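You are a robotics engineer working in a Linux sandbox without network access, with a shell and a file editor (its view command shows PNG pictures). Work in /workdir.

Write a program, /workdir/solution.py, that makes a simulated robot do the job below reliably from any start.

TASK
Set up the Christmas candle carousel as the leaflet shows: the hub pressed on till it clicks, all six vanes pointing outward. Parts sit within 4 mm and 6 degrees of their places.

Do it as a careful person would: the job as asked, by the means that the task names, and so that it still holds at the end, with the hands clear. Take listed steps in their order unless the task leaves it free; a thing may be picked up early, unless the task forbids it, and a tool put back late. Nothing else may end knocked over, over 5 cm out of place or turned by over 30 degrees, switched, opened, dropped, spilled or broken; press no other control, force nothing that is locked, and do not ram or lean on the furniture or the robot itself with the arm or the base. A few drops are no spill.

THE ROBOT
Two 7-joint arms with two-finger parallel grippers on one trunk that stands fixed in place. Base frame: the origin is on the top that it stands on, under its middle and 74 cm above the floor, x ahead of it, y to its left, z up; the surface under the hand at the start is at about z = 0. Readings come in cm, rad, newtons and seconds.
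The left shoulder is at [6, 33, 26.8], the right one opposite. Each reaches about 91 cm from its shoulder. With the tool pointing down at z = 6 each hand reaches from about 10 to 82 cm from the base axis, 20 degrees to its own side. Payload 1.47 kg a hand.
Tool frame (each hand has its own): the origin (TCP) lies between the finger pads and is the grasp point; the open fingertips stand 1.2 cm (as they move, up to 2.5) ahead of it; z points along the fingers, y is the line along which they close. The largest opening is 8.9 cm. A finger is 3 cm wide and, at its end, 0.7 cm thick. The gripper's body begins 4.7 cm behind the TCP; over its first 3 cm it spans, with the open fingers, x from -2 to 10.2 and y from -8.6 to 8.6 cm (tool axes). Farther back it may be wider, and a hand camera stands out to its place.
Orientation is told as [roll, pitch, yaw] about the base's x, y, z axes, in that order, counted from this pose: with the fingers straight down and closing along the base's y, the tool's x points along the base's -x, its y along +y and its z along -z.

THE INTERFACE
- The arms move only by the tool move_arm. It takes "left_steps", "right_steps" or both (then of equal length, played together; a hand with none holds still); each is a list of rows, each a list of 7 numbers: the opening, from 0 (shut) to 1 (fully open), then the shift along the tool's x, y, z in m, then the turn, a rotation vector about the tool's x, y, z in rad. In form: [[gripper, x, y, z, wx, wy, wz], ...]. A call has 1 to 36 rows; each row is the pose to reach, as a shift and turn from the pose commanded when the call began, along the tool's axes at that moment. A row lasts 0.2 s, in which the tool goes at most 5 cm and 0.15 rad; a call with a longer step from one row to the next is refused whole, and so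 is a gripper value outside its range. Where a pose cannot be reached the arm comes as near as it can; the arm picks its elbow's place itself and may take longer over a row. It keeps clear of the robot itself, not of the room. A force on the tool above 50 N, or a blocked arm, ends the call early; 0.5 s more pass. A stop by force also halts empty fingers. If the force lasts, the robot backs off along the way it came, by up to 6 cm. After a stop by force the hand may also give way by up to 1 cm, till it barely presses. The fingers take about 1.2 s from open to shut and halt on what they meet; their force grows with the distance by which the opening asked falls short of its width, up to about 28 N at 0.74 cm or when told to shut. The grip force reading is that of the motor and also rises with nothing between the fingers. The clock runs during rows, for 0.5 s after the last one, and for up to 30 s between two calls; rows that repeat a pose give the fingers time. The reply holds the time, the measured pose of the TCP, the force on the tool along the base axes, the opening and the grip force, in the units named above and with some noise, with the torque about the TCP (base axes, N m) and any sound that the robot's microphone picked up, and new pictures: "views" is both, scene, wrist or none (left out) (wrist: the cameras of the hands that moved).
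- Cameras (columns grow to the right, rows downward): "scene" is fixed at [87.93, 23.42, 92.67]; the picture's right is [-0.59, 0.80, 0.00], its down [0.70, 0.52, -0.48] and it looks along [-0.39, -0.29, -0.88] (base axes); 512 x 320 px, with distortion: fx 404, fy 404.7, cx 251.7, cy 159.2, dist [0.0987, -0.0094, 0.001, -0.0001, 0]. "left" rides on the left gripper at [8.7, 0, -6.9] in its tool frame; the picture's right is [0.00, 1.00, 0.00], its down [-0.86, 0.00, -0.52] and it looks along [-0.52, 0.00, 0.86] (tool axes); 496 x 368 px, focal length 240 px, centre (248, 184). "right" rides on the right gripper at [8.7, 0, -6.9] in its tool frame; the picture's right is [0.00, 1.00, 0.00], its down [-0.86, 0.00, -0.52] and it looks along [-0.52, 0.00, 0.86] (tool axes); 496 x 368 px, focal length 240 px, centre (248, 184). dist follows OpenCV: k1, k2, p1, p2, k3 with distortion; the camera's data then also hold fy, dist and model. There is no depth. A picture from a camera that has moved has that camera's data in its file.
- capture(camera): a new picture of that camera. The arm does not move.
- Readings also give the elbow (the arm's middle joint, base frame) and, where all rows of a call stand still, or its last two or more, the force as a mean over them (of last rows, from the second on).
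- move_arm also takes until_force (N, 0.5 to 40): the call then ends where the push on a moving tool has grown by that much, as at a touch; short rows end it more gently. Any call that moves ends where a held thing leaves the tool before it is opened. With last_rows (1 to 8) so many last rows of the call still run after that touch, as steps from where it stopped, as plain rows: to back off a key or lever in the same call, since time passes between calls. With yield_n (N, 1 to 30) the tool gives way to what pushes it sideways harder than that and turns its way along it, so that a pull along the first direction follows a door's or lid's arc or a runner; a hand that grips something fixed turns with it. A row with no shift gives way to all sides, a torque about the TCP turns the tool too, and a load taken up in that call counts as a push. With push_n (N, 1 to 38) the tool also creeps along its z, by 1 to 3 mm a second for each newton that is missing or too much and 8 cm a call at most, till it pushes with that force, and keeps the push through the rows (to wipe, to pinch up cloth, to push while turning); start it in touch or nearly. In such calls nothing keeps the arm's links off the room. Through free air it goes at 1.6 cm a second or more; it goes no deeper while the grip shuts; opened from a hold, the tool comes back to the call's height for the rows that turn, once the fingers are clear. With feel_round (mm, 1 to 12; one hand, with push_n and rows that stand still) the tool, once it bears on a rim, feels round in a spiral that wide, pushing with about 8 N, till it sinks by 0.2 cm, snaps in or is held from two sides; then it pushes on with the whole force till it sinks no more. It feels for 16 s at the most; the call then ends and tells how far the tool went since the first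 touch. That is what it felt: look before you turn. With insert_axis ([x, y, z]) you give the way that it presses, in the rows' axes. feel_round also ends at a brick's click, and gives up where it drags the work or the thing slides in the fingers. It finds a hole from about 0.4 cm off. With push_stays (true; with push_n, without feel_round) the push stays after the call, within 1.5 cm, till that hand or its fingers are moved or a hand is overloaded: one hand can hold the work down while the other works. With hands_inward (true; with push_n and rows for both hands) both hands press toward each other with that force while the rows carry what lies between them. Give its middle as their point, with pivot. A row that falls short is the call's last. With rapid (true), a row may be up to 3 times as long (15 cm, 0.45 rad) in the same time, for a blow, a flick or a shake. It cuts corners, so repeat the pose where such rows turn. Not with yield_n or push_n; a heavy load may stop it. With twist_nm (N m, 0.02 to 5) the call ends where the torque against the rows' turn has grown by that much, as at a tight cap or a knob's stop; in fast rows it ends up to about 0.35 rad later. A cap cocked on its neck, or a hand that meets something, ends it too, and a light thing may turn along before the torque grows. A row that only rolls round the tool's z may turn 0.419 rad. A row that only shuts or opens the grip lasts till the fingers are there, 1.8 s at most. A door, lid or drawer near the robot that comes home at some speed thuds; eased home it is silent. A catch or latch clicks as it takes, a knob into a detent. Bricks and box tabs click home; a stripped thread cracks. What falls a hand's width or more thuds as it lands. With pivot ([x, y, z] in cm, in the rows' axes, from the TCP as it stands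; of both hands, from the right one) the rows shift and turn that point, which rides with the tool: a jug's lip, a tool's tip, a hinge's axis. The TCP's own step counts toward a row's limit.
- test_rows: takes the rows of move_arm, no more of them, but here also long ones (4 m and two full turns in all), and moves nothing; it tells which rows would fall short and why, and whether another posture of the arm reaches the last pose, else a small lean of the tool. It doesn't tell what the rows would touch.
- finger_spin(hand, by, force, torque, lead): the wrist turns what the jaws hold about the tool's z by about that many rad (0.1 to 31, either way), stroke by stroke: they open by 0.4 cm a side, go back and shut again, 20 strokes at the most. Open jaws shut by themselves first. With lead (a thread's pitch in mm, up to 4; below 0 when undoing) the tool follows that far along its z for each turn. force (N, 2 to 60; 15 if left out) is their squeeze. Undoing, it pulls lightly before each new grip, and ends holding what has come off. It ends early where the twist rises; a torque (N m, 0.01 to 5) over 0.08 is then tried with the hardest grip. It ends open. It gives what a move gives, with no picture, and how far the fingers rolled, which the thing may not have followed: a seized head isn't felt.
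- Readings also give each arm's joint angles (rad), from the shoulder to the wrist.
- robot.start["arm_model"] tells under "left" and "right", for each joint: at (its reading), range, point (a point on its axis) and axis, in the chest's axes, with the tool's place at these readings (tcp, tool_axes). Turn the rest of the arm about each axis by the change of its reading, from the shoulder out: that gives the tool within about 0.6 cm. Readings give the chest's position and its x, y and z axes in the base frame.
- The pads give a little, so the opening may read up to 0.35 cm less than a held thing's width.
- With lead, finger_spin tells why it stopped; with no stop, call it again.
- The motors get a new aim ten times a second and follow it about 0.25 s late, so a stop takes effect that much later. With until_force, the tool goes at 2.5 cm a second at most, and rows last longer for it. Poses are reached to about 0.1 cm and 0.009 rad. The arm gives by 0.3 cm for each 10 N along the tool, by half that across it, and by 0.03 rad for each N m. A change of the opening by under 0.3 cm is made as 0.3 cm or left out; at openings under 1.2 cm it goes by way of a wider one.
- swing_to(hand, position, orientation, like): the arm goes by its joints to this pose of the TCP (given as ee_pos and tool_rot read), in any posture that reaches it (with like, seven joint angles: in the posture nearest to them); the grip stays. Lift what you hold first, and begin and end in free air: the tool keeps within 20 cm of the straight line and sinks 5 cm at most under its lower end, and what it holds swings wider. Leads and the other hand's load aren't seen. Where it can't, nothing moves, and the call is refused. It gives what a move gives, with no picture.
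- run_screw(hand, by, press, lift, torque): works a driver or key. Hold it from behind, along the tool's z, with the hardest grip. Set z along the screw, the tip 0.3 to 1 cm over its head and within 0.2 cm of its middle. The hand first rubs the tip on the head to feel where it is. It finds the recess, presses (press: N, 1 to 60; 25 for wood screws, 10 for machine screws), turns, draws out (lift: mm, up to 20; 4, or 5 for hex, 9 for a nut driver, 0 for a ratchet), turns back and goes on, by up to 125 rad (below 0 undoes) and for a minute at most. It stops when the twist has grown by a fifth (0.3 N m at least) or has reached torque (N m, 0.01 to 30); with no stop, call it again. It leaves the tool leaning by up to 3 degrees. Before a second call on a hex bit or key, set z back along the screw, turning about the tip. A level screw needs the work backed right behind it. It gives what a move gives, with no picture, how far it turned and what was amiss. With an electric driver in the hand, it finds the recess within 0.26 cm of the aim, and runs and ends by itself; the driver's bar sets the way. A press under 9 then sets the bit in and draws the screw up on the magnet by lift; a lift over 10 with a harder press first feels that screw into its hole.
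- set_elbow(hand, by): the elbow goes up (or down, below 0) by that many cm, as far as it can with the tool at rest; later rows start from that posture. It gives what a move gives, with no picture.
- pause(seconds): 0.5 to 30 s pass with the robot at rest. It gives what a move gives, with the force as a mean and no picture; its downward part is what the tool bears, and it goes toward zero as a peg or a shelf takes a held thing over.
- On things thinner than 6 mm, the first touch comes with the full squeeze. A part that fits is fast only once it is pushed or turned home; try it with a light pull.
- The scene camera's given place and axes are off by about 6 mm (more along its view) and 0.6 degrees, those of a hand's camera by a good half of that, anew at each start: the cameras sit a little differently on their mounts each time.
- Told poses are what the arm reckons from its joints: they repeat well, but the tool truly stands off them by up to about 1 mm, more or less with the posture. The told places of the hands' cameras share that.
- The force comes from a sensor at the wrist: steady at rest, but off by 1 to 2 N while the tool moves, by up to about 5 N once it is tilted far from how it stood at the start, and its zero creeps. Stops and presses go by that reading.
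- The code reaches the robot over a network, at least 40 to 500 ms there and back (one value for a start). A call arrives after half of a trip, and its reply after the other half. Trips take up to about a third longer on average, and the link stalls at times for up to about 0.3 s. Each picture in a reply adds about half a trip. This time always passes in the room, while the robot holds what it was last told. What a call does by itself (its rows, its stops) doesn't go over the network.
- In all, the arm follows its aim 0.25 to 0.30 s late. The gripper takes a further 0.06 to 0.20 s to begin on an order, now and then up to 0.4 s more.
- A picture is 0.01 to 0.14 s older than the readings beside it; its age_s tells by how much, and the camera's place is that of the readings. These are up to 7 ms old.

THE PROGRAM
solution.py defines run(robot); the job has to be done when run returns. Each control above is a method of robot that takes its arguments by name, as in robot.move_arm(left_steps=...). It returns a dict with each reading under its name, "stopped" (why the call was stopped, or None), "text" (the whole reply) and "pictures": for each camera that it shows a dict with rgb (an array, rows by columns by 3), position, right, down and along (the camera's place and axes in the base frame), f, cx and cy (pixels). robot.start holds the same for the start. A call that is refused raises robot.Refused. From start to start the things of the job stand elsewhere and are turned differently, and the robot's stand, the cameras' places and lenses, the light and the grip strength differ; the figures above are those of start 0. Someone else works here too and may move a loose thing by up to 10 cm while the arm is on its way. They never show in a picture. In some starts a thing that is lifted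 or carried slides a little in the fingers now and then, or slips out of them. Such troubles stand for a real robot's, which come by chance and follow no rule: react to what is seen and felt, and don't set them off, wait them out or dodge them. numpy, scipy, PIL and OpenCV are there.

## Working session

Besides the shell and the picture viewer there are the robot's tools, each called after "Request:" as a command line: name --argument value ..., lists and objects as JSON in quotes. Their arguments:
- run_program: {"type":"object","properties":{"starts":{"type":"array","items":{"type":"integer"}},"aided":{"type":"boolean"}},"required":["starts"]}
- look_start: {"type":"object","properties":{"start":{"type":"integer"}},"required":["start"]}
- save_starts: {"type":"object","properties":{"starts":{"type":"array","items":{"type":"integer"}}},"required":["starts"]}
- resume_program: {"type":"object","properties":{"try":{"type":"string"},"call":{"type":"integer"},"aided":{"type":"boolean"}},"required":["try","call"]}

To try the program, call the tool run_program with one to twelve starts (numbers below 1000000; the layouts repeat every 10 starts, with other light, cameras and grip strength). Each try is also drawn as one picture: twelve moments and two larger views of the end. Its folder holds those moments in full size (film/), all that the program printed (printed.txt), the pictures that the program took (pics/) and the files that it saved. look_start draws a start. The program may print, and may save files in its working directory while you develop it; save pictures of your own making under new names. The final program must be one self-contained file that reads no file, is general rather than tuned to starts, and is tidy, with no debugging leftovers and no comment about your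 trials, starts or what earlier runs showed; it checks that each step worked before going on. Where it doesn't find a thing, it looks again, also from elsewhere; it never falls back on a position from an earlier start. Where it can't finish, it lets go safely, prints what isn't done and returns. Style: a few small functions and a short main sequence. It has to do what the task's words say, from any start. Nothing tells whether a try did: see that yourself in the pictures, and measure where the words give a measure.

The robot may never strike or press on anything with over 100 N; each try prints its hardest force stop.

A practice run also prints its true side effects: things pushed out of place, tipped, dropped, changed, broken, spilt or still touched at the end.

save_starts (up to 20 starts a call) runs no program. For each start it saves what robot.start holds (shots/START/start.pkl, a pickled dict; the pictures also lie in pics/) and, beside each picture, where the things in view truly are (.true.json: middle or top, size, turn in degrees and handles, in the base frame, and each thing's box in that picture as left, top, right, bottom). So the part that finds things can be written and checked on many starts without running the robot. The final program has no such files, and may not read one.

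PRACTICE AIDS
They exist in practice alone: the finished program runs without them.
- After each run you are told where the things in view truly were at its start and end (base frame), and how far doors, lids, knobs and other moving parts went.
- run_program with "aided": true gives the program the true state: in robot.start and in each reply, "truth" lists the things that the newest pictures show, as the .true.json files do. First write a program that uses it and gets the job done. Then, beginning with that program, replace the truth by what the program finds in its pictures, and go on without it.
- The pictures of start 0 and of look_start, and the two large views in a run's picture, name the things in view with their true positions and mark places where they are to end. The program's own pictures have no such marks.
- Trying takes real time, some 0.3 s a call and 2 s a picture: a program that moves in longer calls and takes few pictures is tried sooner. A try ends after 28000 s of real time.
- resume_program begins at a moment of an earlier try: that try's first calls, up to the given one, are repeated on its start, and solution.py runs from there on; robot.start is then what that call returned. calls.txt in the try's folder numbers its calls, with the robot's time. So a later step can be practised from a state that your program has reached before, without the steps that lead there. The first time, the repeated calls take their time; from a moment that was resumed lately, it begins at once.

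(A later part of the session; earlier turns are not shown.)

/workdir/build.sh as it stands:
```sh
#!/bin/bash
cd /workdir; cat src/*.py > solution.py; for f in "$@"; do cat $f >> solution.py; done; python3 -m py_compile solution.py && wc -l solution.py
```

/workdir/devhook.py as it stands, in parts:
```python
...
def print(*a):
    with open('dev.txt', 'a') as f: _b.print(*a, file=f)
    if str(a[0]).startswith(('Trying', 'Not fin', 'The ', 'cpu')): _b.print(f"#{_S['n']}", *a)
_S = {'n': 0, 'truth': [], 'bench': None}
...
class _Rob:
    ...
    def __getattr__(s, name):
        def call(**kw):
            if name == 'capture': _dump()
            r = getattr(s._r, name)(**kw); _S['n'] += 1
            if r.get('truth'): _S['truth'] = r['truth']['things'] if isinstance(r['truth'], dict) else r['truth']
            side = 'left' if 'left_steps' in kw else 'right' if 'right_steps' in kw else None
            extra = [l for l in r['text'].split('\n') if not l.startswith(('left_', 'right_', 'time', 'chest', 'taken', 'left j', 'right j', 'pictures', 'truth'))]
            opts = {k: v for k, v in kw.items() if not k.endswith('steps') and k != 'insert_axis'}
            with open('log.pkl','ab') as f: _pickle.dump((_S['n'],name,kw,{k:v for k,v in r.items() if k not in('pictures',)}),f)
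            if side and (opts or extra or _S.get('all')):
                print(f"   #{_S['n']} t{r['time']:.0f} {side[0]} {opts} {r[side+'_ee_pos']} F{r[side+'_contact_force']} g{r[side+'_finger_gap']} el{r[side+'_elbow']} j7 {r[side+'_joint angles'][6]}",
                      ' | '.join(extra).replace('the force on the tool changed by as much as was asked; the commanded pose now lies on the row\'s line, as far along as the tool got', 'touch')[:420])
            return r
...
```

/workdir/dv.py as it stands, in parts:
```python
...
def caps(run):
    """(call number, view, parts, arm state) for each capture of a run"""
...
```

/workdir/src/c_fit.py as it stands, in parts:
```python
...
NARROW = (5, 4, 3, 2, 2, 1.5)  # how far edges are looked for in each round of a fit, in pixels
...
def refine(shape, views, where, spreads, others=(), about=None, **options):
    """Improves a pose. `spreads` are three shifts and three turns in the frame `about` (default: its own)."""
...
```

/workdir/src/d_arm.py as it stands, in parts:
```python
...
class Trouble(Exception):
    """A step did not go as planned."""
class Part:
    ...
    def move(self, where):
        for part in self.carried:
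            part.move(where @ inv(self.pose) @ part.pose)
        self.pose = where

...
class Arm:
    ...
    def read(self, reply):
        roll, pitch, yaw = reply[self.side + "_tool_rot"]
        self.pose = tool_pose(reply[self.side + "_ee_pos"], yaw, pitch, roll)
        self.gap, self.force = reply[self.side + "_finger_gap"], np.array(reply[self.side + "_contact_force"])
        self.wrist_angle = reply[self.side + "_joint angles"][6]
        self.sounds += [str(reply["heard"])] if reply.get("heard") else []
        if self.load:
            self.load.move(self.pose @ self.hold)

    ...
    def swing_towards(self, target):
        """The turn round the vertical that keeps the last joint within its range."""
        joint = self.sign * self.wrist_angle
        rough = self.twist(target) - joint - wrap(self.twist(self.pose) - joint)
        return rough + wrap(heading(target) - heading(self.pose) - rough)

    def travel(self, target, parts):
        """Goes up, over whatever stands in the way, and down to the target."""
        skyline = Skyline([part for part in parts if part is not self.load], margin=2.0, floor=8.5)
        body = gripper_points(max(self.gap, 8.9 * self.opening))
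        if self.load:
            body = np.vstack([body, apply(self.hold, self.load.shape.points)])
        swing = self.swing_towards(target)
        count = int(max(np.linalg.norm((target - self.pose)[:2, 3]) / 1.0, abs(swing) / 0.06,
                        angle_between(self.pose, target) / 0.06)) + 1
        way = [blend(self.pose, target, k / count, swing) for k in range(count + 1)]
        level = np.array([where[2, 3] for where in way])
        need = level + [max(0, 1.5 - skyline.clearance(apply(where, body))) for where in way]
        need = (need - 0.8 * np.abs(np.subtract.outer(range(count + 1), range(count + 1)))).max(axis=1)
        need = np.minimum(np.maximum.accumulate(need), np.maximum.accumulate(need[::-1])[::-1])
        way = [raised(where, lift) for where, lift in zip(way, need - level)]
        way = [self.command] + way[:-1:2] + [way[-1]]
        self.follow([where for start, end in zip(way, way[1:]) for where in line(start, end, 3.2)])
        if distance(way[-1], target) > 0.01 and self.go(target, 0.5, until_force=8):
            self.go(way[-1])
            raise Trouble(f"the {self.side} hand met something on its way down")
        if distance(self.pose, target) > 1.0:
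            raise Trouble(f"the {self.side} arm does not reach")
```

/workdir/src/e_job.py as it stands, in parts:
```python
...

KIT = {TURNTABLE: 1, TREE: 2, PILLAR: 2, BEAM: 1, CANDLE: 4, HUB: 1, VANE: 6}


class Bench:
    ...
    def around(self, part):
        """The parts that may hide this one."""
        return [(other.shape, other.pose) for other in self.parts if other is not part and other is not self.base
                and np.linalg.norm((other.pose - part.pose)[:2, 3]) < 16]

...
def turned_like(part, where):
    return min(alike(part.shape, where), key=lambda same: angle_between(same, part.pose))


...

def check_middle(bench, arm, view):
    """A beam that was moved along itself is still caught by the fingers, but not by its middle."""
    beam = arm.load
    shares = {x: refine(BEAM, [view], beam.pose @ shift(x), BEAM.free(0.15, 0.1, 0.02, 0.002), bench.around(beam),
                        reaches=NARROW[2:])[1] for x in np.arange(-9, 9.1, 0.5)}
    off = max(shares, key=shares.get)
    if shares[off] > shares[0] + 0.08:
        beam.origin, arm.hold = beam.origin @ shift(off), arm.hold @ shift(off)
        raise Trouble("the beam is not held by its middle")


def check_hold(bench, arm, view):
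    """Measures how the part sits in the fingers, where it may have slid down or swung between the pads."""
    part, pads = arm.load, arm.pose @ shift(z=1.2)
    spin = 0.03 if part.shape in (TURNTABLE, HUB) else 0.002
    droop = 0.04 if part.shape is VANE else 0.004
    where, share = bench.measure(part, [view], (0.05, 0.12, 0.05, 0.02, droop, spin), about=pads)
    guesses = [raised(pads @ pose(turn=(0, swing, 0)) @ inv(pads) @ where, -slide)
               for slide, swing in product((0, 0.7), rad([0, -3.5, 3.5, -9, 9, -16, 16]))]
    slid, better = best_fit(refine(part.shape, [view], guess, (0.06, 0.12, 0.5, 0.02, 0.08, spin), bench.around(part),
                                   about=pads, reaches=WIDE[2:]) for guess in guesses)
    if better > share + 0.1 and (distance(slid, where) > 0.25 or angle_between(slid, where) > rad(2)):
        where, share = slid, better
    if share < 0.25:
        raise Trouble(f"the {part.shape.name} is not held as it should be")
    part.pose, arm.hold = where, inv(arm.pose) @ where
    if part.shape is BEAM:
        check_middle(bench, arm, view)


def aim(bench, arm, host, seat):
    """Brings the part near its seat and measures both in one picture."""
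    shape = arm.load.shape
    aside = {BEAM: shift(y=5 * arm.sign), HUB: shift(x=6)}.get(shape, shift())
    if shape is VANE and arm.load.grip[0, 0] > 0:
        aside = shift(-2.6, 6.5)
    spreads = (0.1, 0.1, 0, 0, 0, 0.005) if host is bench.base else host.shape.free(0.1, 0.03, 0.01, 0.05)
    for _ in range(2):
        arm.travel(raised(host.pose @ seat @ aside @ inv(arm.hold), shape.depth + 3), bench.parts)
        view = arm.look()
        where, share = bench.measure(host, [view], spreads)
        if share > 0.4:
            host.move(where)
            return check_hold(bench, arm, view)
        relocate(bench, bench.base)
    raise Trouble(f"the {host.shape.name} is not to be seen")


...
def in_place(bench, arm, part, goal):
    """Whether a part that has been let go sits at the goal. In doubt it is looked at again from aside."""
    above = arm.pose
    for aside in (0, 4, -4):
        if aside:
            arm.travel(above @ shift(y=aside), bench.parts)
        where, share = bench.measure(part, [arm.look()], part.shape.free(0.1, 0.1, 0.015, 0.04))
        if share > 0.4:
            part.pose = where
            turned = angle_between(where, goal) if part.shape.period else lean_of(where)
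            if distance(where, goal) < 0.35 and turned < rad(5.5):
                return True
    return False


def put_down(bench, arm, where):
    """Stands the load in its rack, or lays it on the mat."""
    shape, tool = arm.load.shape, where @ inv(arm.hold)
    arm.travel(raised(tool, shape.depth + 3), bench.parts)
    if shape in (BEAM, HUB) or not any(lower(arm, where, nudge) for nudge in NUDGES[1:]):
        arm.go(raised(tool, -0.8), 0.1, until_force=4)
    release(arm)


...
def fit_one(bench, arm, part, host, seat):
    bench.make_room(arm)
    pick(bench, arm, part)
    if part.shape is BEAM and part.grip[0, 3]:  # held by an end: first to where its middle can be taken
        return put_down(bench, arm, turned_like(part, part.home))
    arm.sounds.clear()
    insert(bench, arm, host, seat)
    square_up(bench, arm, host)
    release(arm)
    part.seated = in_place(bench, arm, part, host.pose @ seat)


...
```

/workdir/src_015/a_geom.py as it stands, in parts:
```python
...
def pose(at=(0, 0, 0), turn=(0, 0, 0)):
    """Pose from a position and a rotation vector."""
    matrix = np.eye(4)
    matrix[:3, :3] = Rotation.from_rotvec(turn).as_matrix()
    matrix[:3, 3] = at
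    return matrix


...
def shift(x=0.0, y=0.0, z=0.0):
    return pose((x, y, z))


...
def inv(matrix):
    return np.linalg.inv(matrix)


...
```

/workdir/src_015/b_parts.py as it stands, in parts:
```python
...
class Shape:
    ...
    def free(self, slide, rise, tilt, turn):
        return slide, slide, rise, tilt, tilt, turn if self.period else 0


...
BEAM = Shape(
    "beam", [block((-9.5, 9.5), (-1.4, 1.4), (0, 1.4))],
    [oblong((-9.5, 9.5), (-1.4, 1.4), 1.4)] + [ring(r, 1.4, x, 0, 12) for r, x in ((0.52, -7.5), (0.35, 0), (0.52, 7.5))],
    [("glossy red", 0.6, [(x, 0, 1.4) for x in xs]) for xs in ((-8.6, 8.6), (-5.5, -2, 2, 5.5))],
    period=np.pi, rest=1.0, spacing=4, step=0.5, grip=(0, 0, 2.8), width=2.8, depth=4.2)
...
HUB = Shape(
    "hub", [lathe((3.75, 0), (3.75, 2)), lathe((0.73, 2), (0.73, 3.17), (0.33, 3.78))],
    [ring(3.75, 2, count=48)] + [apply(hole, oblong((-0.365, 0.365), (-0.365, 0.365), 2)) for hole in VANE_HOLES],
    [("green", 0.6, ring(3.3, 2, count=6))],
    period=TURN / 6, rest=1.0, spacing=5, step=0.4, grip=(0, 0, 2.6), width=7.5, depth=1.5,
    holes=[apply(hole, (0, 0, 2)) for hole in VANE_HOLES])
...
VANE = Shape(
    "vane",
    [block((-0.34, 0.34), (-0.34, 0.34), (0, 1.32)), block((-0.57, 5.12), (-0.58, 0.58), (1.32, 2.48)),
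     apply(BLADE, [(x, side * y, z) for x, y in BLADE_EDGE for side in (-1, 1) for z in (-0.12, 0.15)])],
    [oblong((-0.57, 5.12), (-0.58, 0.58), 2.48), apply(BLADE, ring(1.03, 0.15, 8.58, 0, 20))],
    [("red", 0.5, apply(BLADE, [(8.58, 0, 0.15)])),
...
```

```bash
cd /workdir && python3 - <<'EOF'
p='src/e_job.py'; s=open(p).read()
def rep(a,b):
    global s
    assert s.count(a)==1,a
    s=s.replace(a,b)
i=s.index('def check_middle'); j=s.index('def check_hold')
s=s[:i]+'''def check_middle(bench, arm, view):
    """A flat part that was moved along the fingers is still caught by them, but not by its middle."""
    part = arm.load
    holds = [shift(x) @ arm.hold for x in np.arange(-9, 9.1, 0.5) if abs(x) < part.shape.points[:, 0].max()]
    shares = [refine(part.shape, [view], arm.pose @ hold, part.shape.free(0.15, 0.1, 0.02, 0.002), bench.around(part),
                     reaches=NARROW[2:])[1] for hold in holds]
    if max(shares) > shares[len(holds) // 2] + 0.08:
        hold = holds[np.argmax(shares)]
        part.origin, arm.hold = part.origin @ inv(arm.hold) @ hold, hold
        raise Trouble(f"the {part.shape.name} is not held by its middle")


'''+s[j:]
rep("""    if part.shape is BEAM:
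        check_middle(bench, arm, view)
""","")
rep("""            host.move(where)
            return check_hold(bench, arm, view)
""","""            host.move(where)
            if shape in FLAT:
                check_middle(bench, arm, view)
            return check_hold(bench, arm, view)
""")
rep("if shape in (BEAM, HUB) or not","if shape in FLAT or not")
rep("HUB: 1, VANE: 6}\n","HUB: 1, VANE: 6}\nFLAT = (BEAM, HUB)  # these lie on the mat; the others stand in racks\n")
rep("""        return put_down(bench, arm, turned_like(part, part.home))
""","""        part.blocked.clear()
        return put_down(bench, arm, turned_like(part, part.home))
""")
rep("""    for aside in (0, 4, -4):
        if aside:
            arm.travel(above @ shift(y=aside), bench.parts)
""","""    for aside in (None, (0, 4 * arm.sign), (-4, 0)):
        if aside:
            arm.travel(shift(*aside) @ above, bench.parts)
""")
open(p,'w').write(s)
p='src/d_arm.py'; s=open(p).read()
rep("""        self.wrist_angle = reply[self.side + "_joint angles"][6]
""","""        self.joints = reply[self.side + "_joint angles"]
""")
rep("joint = self.sign * self.wrist_angle","joint = self.sign * self.joints[6]")
rep('''    def travel(self, target, parts):
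        """Goes up, over whatever stands in the way, and down to the target."""
''','''    def lift_elbow(self):
        """An elbow that leans aside would wind the shoulder round to its end as the arm stretches."""
        if abs(self.joints[2]) > 0.55:
            self.read(self.robot.set_elbow(hand=self.side, by=15))

    def travel(self, target, parts):
        """Goes up, over whatever stands in the way, and down to the target."""
        self.lift_elbow()
''')
open(p,'w').write(s)
EOF
cat > t_mid.py <<'EOF'
from dv import *
import re,sys,types
class B(Bench):
    def __init__(s,parts): s.parts=parts; s.base=parts[0]
nm=sys.argv[1]
for run in sys.argv[2:]:
    txt=open(f'runs/{run}/dev.txt').read(); C=caps(run)
    ns=[int(n) for n in re.findall(r"#(\d+) fit %s .*\n  hold"%nm,txt)]
    for n in ns[:1]:
        out=[]
        for off in (0,-8,-4,-1.2,1.2,4,8) if nm=='beam' else (0,-2.2,-1.3,-.7,.7,1.3,2.2):
            v,parts,a=C[n]; P=parts[a[2]]
            arm=types.SimpleNamespace(load=P,pose=np.array(a[4]),hold=shift(off)@np.array(a[3]))
            P.pose=arm.pose@arm.hold; h0=arm.hold
            try: check_middle(B(parts),arm,v); r='ok'
            except Trouble as t: r='%.1f'%((arm.hold-h0)[0,3])
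            out.append(f'{off}:{r}')
        print(nm,run,n,*out,flush=True)
EOF
(python3 t_mid.py beam $(ls runs | grep -E '^01[456]') > v/m14.txt &) ; python3 t_mid.py hub $(ls runs | grep -E '^01[456]') | awk '{print}' ; sleep 45; awk '$4!="0:ok" || /[1-9]:ok/' v/m14.txt; wc -l v/m14.txt; cat mkresume.py resume.py | head -60
```

```text
hub 014_start15 190 0:ok -2.2:2.0 -1.3:1.5 -0.7:0.5 0.7:-0.5 1.3:-1.5 2.2:-2.0
hub 014_start16 190 0:ok -2.2:2.0 -1.3:1.5 -0.7:0.5 0.7:-0.5 1.3:-1.5 2.2:-2.0
hub 014_start17 191 0:ok -2.2:2.0 -1.3:1.5 -0.7:0.5 0.7:-0.5 1.3:-1.5 2.2:-2.0
hub 014_start18 196 0:ok -2.2:2.0 -1.3:1.0 -0.7:0.5 0.7:-1.0 1.3:-1.5 2.2:-2.5
hub 014_start19 192 0:ok -2.2:2.0 -1.3:1.0 -0.7:0.5 0.7:-1.0 1.3:-1.5 2.2:-2.5
hub 014_start21 190 0:ok -2.2:2.0 -1.3:1.0 -0.7:0.5 0.7:-1.0 1.3:-1.5 2.2:-2.5
hub 014_start22 191 0:ok -2.2:2.0 -1.3:1.5 -0.7:0.5 0.7:-0.5 1.3:-1.5 2.2:-2.0
hub 014_start23 190 0:ok -2.2:2.0 -1.3:1.5 -0.7:0.5 0.7:-0.5 1.3:-1.5 2.2:-2.0
hub 014_start24 208 0:ok -2.2:2.0 -1.3:1.0 -0.7:0.5 0.7:-1.0 1.3:-1.5 2.2:-2.5
hub 015_start20 235 0:ok -2.2:2.0 -1.3:1.0 -0.7:0.5 0.7:-1.0 1.3:-1.5 2.2:-2.5
hub 015_start25 197 0:ok -2.2:2.0 -1.3:1.5 -0.7:0.5 0.7:-0.5 1.3:-1.5 2.2:-2.0
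hub 015_start26 273 0:ok -2.2:2.0 -1.3:1.0 -0.7:0.5 0.7:-1.0 1.3:-1.5 2.2:-2.5
hub 015_start27 257 0:ok -2.2:2.0 -1.3:1.0 -0.7:0.5 0.7:-1.0 1.3:-1.5 2.2:-2.5
hub 015_start28 313 0:ok -2.2:2.0 -1.3:1.5 -0.7:0.5 0.7:-0.5 1.3:-1.5 2.2:-2.0
hub 015_start29 226 0:ok -2.2:2.0 -1.3:1.0 -0.7:0.5 0.7:-1.0 1.3:-1.5 2.2:-2.5
hub 015_start30 197 0:ok -2.2:2.0 -1.3:1.5 -0.7:0.5 0.7:-0.5 1.3:-1.5 2.2:-2.0
hub 015_start31 191 0:ok -2.2:2.0 -1.3:1.0 -0.7:0.5 0.7:-1.0 1.3:-1.5 2.2:-2.5
hub 015_start32 196 0:ok -2.2:2.0 -1.3:1.5 -0.7:0.5 0.7:-0.5 1.3:-1.5 2.2:-2.0
hub 015_start33 192 0:ok -2.2:2.0 -1.3:1.5 -0.7:0.5 0.7:-0.5 1.3:-1.5 2.2:-2.0
hub 015_start34 190 0:ok -2.2:2.0 -1.3:1.0 -0.7:0.5 0.7:-1.0 1.3:-1.5 2.2:-2.5
hub 015_start4 201 0:ok -2.2:2.0 -1.3:1.0 -0.7:0.5 0.7:-1.0 1.3:-1.5 2.2:-2.5
hub 016_start1 232 0:ok -2.2:2.0 -1.3:1.5 -0.7:0.5 0.7:-0.5 1.3:-1.5 2.2:-2.0
hub 016_start2 213 0:ok -2.2:2.0 -1.3:1.0 -0.7:0.5 0.7:-1.0 1.3:-1.5 2.2:-2.5
hub 016_start20 195 0:ok -2.2:2.0 -1.3:1.0 -0.7:0.5 0.7:-1.0 1.3:-1.5 2.2:-2.5
hub 016_start27 254 0:ok -2.2:2.0 -1.3:1.0 -0.7:0.5 0.7:-1.0 1.3:-1.5 2.2:-2.5
hub 016_start28 316 0:ok -2.2:2.0 -1.3:1.5 -0.7:0.5 0.7:-0.5 1.3:-1.5 2.2:-2.0
hub 016_start35 191 0:ok -2.2:2.0 -1.3:1.5 -0.7:0.5 0.7:-0.5 1.3:-1.5 2.2:-2.0
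hub 016_start36 227 0:ok -2.2:2.0 -1.3:1.5 -0.7:0.5 0.7:-0.5 1.3:-1.5 2.2:-2.0
hub 016_start37 190 0:ok -2.2:2.0 -1.3:1.0 -0.7:0.5 0.7:-1.0 1.3:-1.5 2.2:-2.5
hub 016_start5 219 0:ok -2.2:2.0 -1.3:1.5 -0.7:0.5 0.7:-0.5 1.3:-1.5 2.2:-2.0
hub 016_start6 191 0:2.0 -2.2:ok -1.3:3.0 -0.7:2.5 0.7:1.0 1.3:0.5 2.2:-0.5
beam 014_start17 116 0:ok -8:8.0 -4:4.0 -1.2:3.5 1.2:ok 4:-4.0 8:-8.0
beam 014_start22 116 0:ok -8:8.0 -4:4.0 -1.2:4.5 1.2:ok 4:-4.0 8:-8.0
beam 015_start25 122 0:ok -8:8.0 -4:4.0 -1.2:3.5 1.2:ok 4:-4.0 8:-8.0
beam 015_start26 115 0:8.0 -8:8.5 -4:8.5 -1.2:9.0 1.2:6.5 4:4.0 8:ok
beam 015_start29 133 0:ok -8:8.0 -4:4.0 -1.2:3.5 1.2:ok 4:-4.0 8:-8.0
beam 015_start31 116 0:ok -8:8.0 -4:4.0 -1.2:4.5 1.2:ok 4:-4.0 8:-8.0
beam 015_start32 121 0:ok -8:8.0 -4:4.0 -1.2:1.0 1.2:ok 4:-4.0 8:-8.0
beam 015_start4 116 0:ok -8:8.0 -4:4.0 -1.2:3.5 1.2:ok 4:-4.0 8:-8.0
beam 016_start1 157 0:ok -8:8.0 -4:4.0 -1.2:3.5 1.2:ok 4:-4.0 8:-8.0
beam 016_start35 116 0:ok -8:8.0 -4:4.0 -1.2:1.5 1.2:ok 4:-4.0 8:-8.0
beam 016_start36 152 0:ok -8:8.0 -4:4.0 -1.2:1.5 1.2:ok 4:-4.0 8:-8.0
28 v/m14.txt
import sys,pickle,glob
run,n=sys.argv[1],int(sys.argv[2])
st=pickle.load(open(glob.glob(f'/workdir/runs/{run}*/st{n:03d}.pkl')[0],'rb'))
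open('/workdir/resume.py','w').write(f'''
_ST={st!r}
_S['n']={n}
def _restore(robot):
    b=Bench(robot); names={{s.name:s for s in [BASE,*KIT]}}
    for nm,w,seated,_ in _ST['parts']:
        p=Part(names[nm],np.array(w)); p.seated=seated; b.parts.append(p)
    b.base=b.parts[0]
    for p,q in zip(b.parts,_ST['parts']): p.carried=[b.parts[i] for i in q[3]]
    for a,(m,op,load,hold,_,_) in zip(b.arms,_ST['arms']):
        a.mount[:]=m; a.opening=op
        if load is not None: a.load,a.hold=b.parts[load],np.array(hold)
    return b
_install=install
def install(bench,shape,host,seat):
    for p in bench.parts:
        if p.seated and p.shape is shape and np.linalg.norm((p.pose-host.pose@seat)[:2,3])<1: return p
    return _install(bench,shape,host,seat)
def run(robot):
    if 'arm_model' not in robot.start:
        robot.start['arm_model']={{s:{{'point':[[6,y,0]]}} for s,y in (('left',33),('right',-33))}}
    b=_restore(_Rob(robot))
    try: _main(b)
    except Trouble as t: print('Not finished',t)
_main=assemble
''')

_ST={'parts': [('base', [[0.9999991110784867, 0.001007799364896376, -0.0008730307412436804, 51.92467279355591], [-0.0010070564879343753, 0.9999991308693145, 0.0008509393904750371, -13.538829409988555], [0.0008738875586431594, -0.0008500594427845715, 0.999999256859463, 0.9990239169658098], [0.0, 0.0, 0.0, 1.0]], False, [1, 5, 4, 6, 7, 8, 9, 10]), ('turntable', [[-0.9987230499733604, 0.050219458998878246, -0.005502307676472997, 51.93835210405207], [-0.05022957267558309, -0.9987362250087105, 0.0017154836574953133, -13.554005433707912], [-0.005409203336436264, 0.0019896716339119986, 0.9999833907250928, 3.137066507286675], [0.0, 0.0, 0.0, 1.0]], True, [3, 2]), ('tree', [[-0.9989057012065545, 0.045691933271282834, -0.009982350974275094, 55.52715031476955], [-0.045634806269624295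, -0.9989408980342463, -0.005877643343043208, -13.39830335191426], [-0.010240339534158264, -0.005415668792198169, 0.9999329007377237, 5.37491015244662], [0.0, 0.0, 0.0, 1.0]], True, []), ('tree', [[0.9985546839920812, -0.05335808569264242, -0.006438770743709114, 48.33906063586061], [0.053388587396093416, 0.9985629295875041, 0.004662015601783402, -13.869849608678134], [0.006180761548800152, -0.004999034390578899, 0.9999684034217471, 5.499855675019817], [0.0, 0.0, 0.0, 1.0]], True, []), ('pillar', [[-0.005136812437874688, 0.9999856592527283, 0.0015147431670756468, 51.896452396202115], [-0.9999788171819868, -0.005142820535451331, 0.003989559406112632, -6.0500742268837175], [0.003997292245115035, -0.0014942174621678348, 0.9999908944429858, 3.1321430900553286], [0.0, 0.0, 0.0, 1.0]], True, []), ('pillar', [[0.004484463658929306, -0.9999899302749247, -0.0001701012656815186, 51.91602870504042], [0.9999828164620428, 0.00448507390174893, -0.003775035461636333, -21.098554451061915], [0.003775760364814452, -0.00015316933340108916, 0.9999928600609219, 3.1814989155913613], [0.0, 0.0, 0.0, 1.0]], True, []), ('beam', [[0.00010525980232020863, -0.9999999725731819, 0.00020922239132838166, 51.9487273272528], [0.99999784553186, 0.00010482582940629858, -0.0020731481335642095, -13.544331284349887], [0.0020731261447936486, 0.00020944015972812529, 0.9999978291390476, 16.244072823231754], [0.0, 0.0, 0.0, 1.0]], True, [11]), ('candle', [[-0.9999993578306976, 7.37168603496716e-05, -0.001130886385077629, 58.39007336374599], [-7.780949139015094e-05, -0.9999934471345886, 0.003619341592826832, -20.02614463467691], [-0.0011306121680325794, 0.0036194272622912106, 0.9999928107053665, 2.9338086897338798], [0.0, 0.0, 0.0, 1.0]], True, []), ('candle', [[0.999993826728589, -0.0013957084547861745, -0.0032246709322309524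, 45.44762238278749], [0.0014105583118602073, 0.9999883910232764, 0.004607400994997426, -20.10080543972221], [0.003218202908577899, -0.004611921138647057, 0.9999841865516927, 3.059029467954953], [0.0, 0.0, 0.0, 1.0]], True, []), ('candle', [[-0.9999734561278891, -0.0012885031885522644, 0.007171248090628471, 58.44478262688088], [0.0012929268028393126, -0.9999989767431494, 0.0006122523468121084, -6.998885359581168], [0.00717045186349859, 0.0006215079941302988, 0.9999740988385084, 2.983412941142867], [0.0, 0.0, 0.0, 1.0]], True, []), ('candle', [[0.9999944010532638, 0.003323497634926661, -0.0003901609848235646, 45.409893094092226], [-0.0033231047074410405, 0.9999939750075774, 0.0010034558529300787, -7.077620527526972], [0.0003934936172604421, -0.0010021536888288793, 0.9999994204252107, 3.0007188238671225], [0.0, 0.0, 0.0, 1.0]], True, []), ('hub', [[0.0018715744319375179, -0.9999516352699641, -0.009655274727798473, 52.11723941838824], [0.999917139297814, 0.0017483630926187113, 0.012753735334084026, -13.851495119383912], [-0.012736237577134475, -0.0096783442499177, 0.9998720507669762, 15.439555487072015], [0.0, 0.0, 0.0, 1.0]], True, []), ('vane', [[0.0023846560081624206, 0.9999971567038192, 0.0, 63.32621569437262], [-0.9999971567038192, 0.0023846560081624206, 0.0, -43.036728794736035], [0.0, 0.0, 0.9999999999999999, 2.3], [0.0, 0.0, 0.0, 1.0]], False, []), ('vane', [[-0.0035323027800797553, 0.9999937613990748, 0.0, 43.29309752989326], [-0.9999937613990748, -0.0035323027800797553, 0.0, -43.006184295711236], [0.0, 0.0, 1.0, 2.3], [0.0, 0.0, 0.0, 1.0]], False, []), ('vane', [[-0.0052319124435357, 0.9999863134524307, 0.0, 43.38819540902998], [-0.9999863134524307, -0.0052319124435357, 0.0, -29.984814142445018], [0.0, 0.0, 1.0, 2.3], [0.0, 0.0, 0.0, 1.0]], False, []), ('vane', [[0.0007224334688479443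, 0.9999997390449075, 0.0, 63.35895862770666], [-0.9999997390449075, 0.0007224334688479443, 0.0, -30.003367671352397], [0.0, 0.0, 0.9999999999999999, 2.3], [0.0, 0.0, 0.0, 1.0]], False, []), ('vane', [[-0.008950241403174668, 0.9999599457872425, 0.0, 53.43549824559491], [-0.9999599457872425, -0.008950241403174668, 0.0, -29.979786701239163], [0.0, 0.0, 0.9999999999999999, 2.3], [0.0, 0.0, 0.0, 1.0]], False, []), ('vane', [[-0.008788122677428229, 0.9999613837042941, 0.0, 53.37927876021034], [-0.9999613837042941, -0.008788122677428229, 0.0, -43.01416167038551], [0.0, 0.0, 1.0, 2.3], [0.0, 0.0, 0.0, 1.0]], False, [])], 'arms': [([0.15997064503279604, -0.17262009847149906, 0.16409637919562073, 0.0006684353509590288, 0.0049636441633779055, -0.0038663883703690207], 1.0, None, [[-0.999991578210526, -8.71025052821775e-05, -0.004103159901212186, -0.007270473987672332], [-9.182103051316087e-05, 0.9999993347651539, 0.0011497991769275446, -0.05992549477127085], [0.004103057021258358, 0.001150166249931428, -0.9999909209791246, 2.644623334576167], [0.0, 0.0, 0.0, 1.0]], [[0.9999855464893285, 0.003572601219063244, 0.00401787667413885, 43.83], [0.003592617120177508, -0.9999811183861708, -0.004985576533470064, 42.9], [0.003999989333341866, 0.004999939166912707, -0.9999795001367081, 29.92], [0.0, 0.0, 0.0, 1.0]], 8.88), ([0.0755188239788807, 0.6316058655681092, -0.09620471756363604, -0.0017534418227348977, -0.007528668802105702, 0.0011127090447109913], 0.33707865168539325, None, [[-0.9782397606866934, -2.419032043705199e-05, -0.2074776374129743, 0.9098111827232032], [0.0013013884621625984, 0.9999796059320497, -0.006252528132958469, -0.05737492439918945], [0.2074735573505978, -0.00638648062795811, -0.9782197789175383, 6.184115290410887], [0.0, 0.0, 0.0, 1.0]], [[0.9999810465337448, 0.0035776298762145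, 0.0050107023206351735, 43.99], [0.003592600953326179, -0.9999891003488323, -0.0029820130656864666, -42.95], [0.00499997916669271, 0.0029999580001364005, -0.9999830000856669, 29.97], [0.0, 0.0, 0.0, 1.0]], 2.97)]}
_S['n']=268
def _restore(robot):
    b=Bench(robot); names={s.name:s for s in [BASE,*KIT]}
    for nm,w,seated,_ in _ST['parts']:
        p=Part(names[nm],np.array(w)); p.seated=seated; b.parts.append(p)
    b.base=b.parts[0]
    for p,q in zip(b.parts,_ST['parts']): p.carried=[b.parts[i] for i in q[3]]
    for a,(m,op,load,hold,_,_) in zip(b.arms,_ST['arms']):
        a.mount[:]=m; a.opening=op
        if load is not None: a.load,a.hold=b.parts[load],np.array(hold)
    return b
_install=install
def install(bench,shape,host,seat):
    for p in bench.parts:
        if p.seated and p.shape is shape and np.linalg.norm((p.pose-host.pose@seat)[:2,3])<1: return p
    return _install(bench,shape,host,seat)
def run(robot):
    if 'arm_model' not in robot.start:
        robot.start['arm_model']={s:{'point':[[6,y,0]]} for s,y in (('left',33),('right',-33))}
    b=_restore(_Rob(robot))
    try: _main(b)
    except Trouble as t: print('Not finished',t)
_main=assemble
```

```bash
cd /workdir && python3 - <<'EOF'
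p='devhook.py'; s=open(p).read()
if 'ELBOW' not in s:
    s=s.replace("            if side and (opts","""            if name == 'set_elbow': print(f"   #{_S['n']} t{r['time']:.0f} ELBOW {kw} {r[kw['hand']+'_ee_pos']} el{r[kw['hand']+'_elbow']} J{r[kw['hand']+'_joint angles']}", ' | '.join(extra)[:200])
            if side and (opts""")
    open(p,'w').write(s)
EOF
./build.sh devhook.py inject.py
```

```text
1176 solution.py
```

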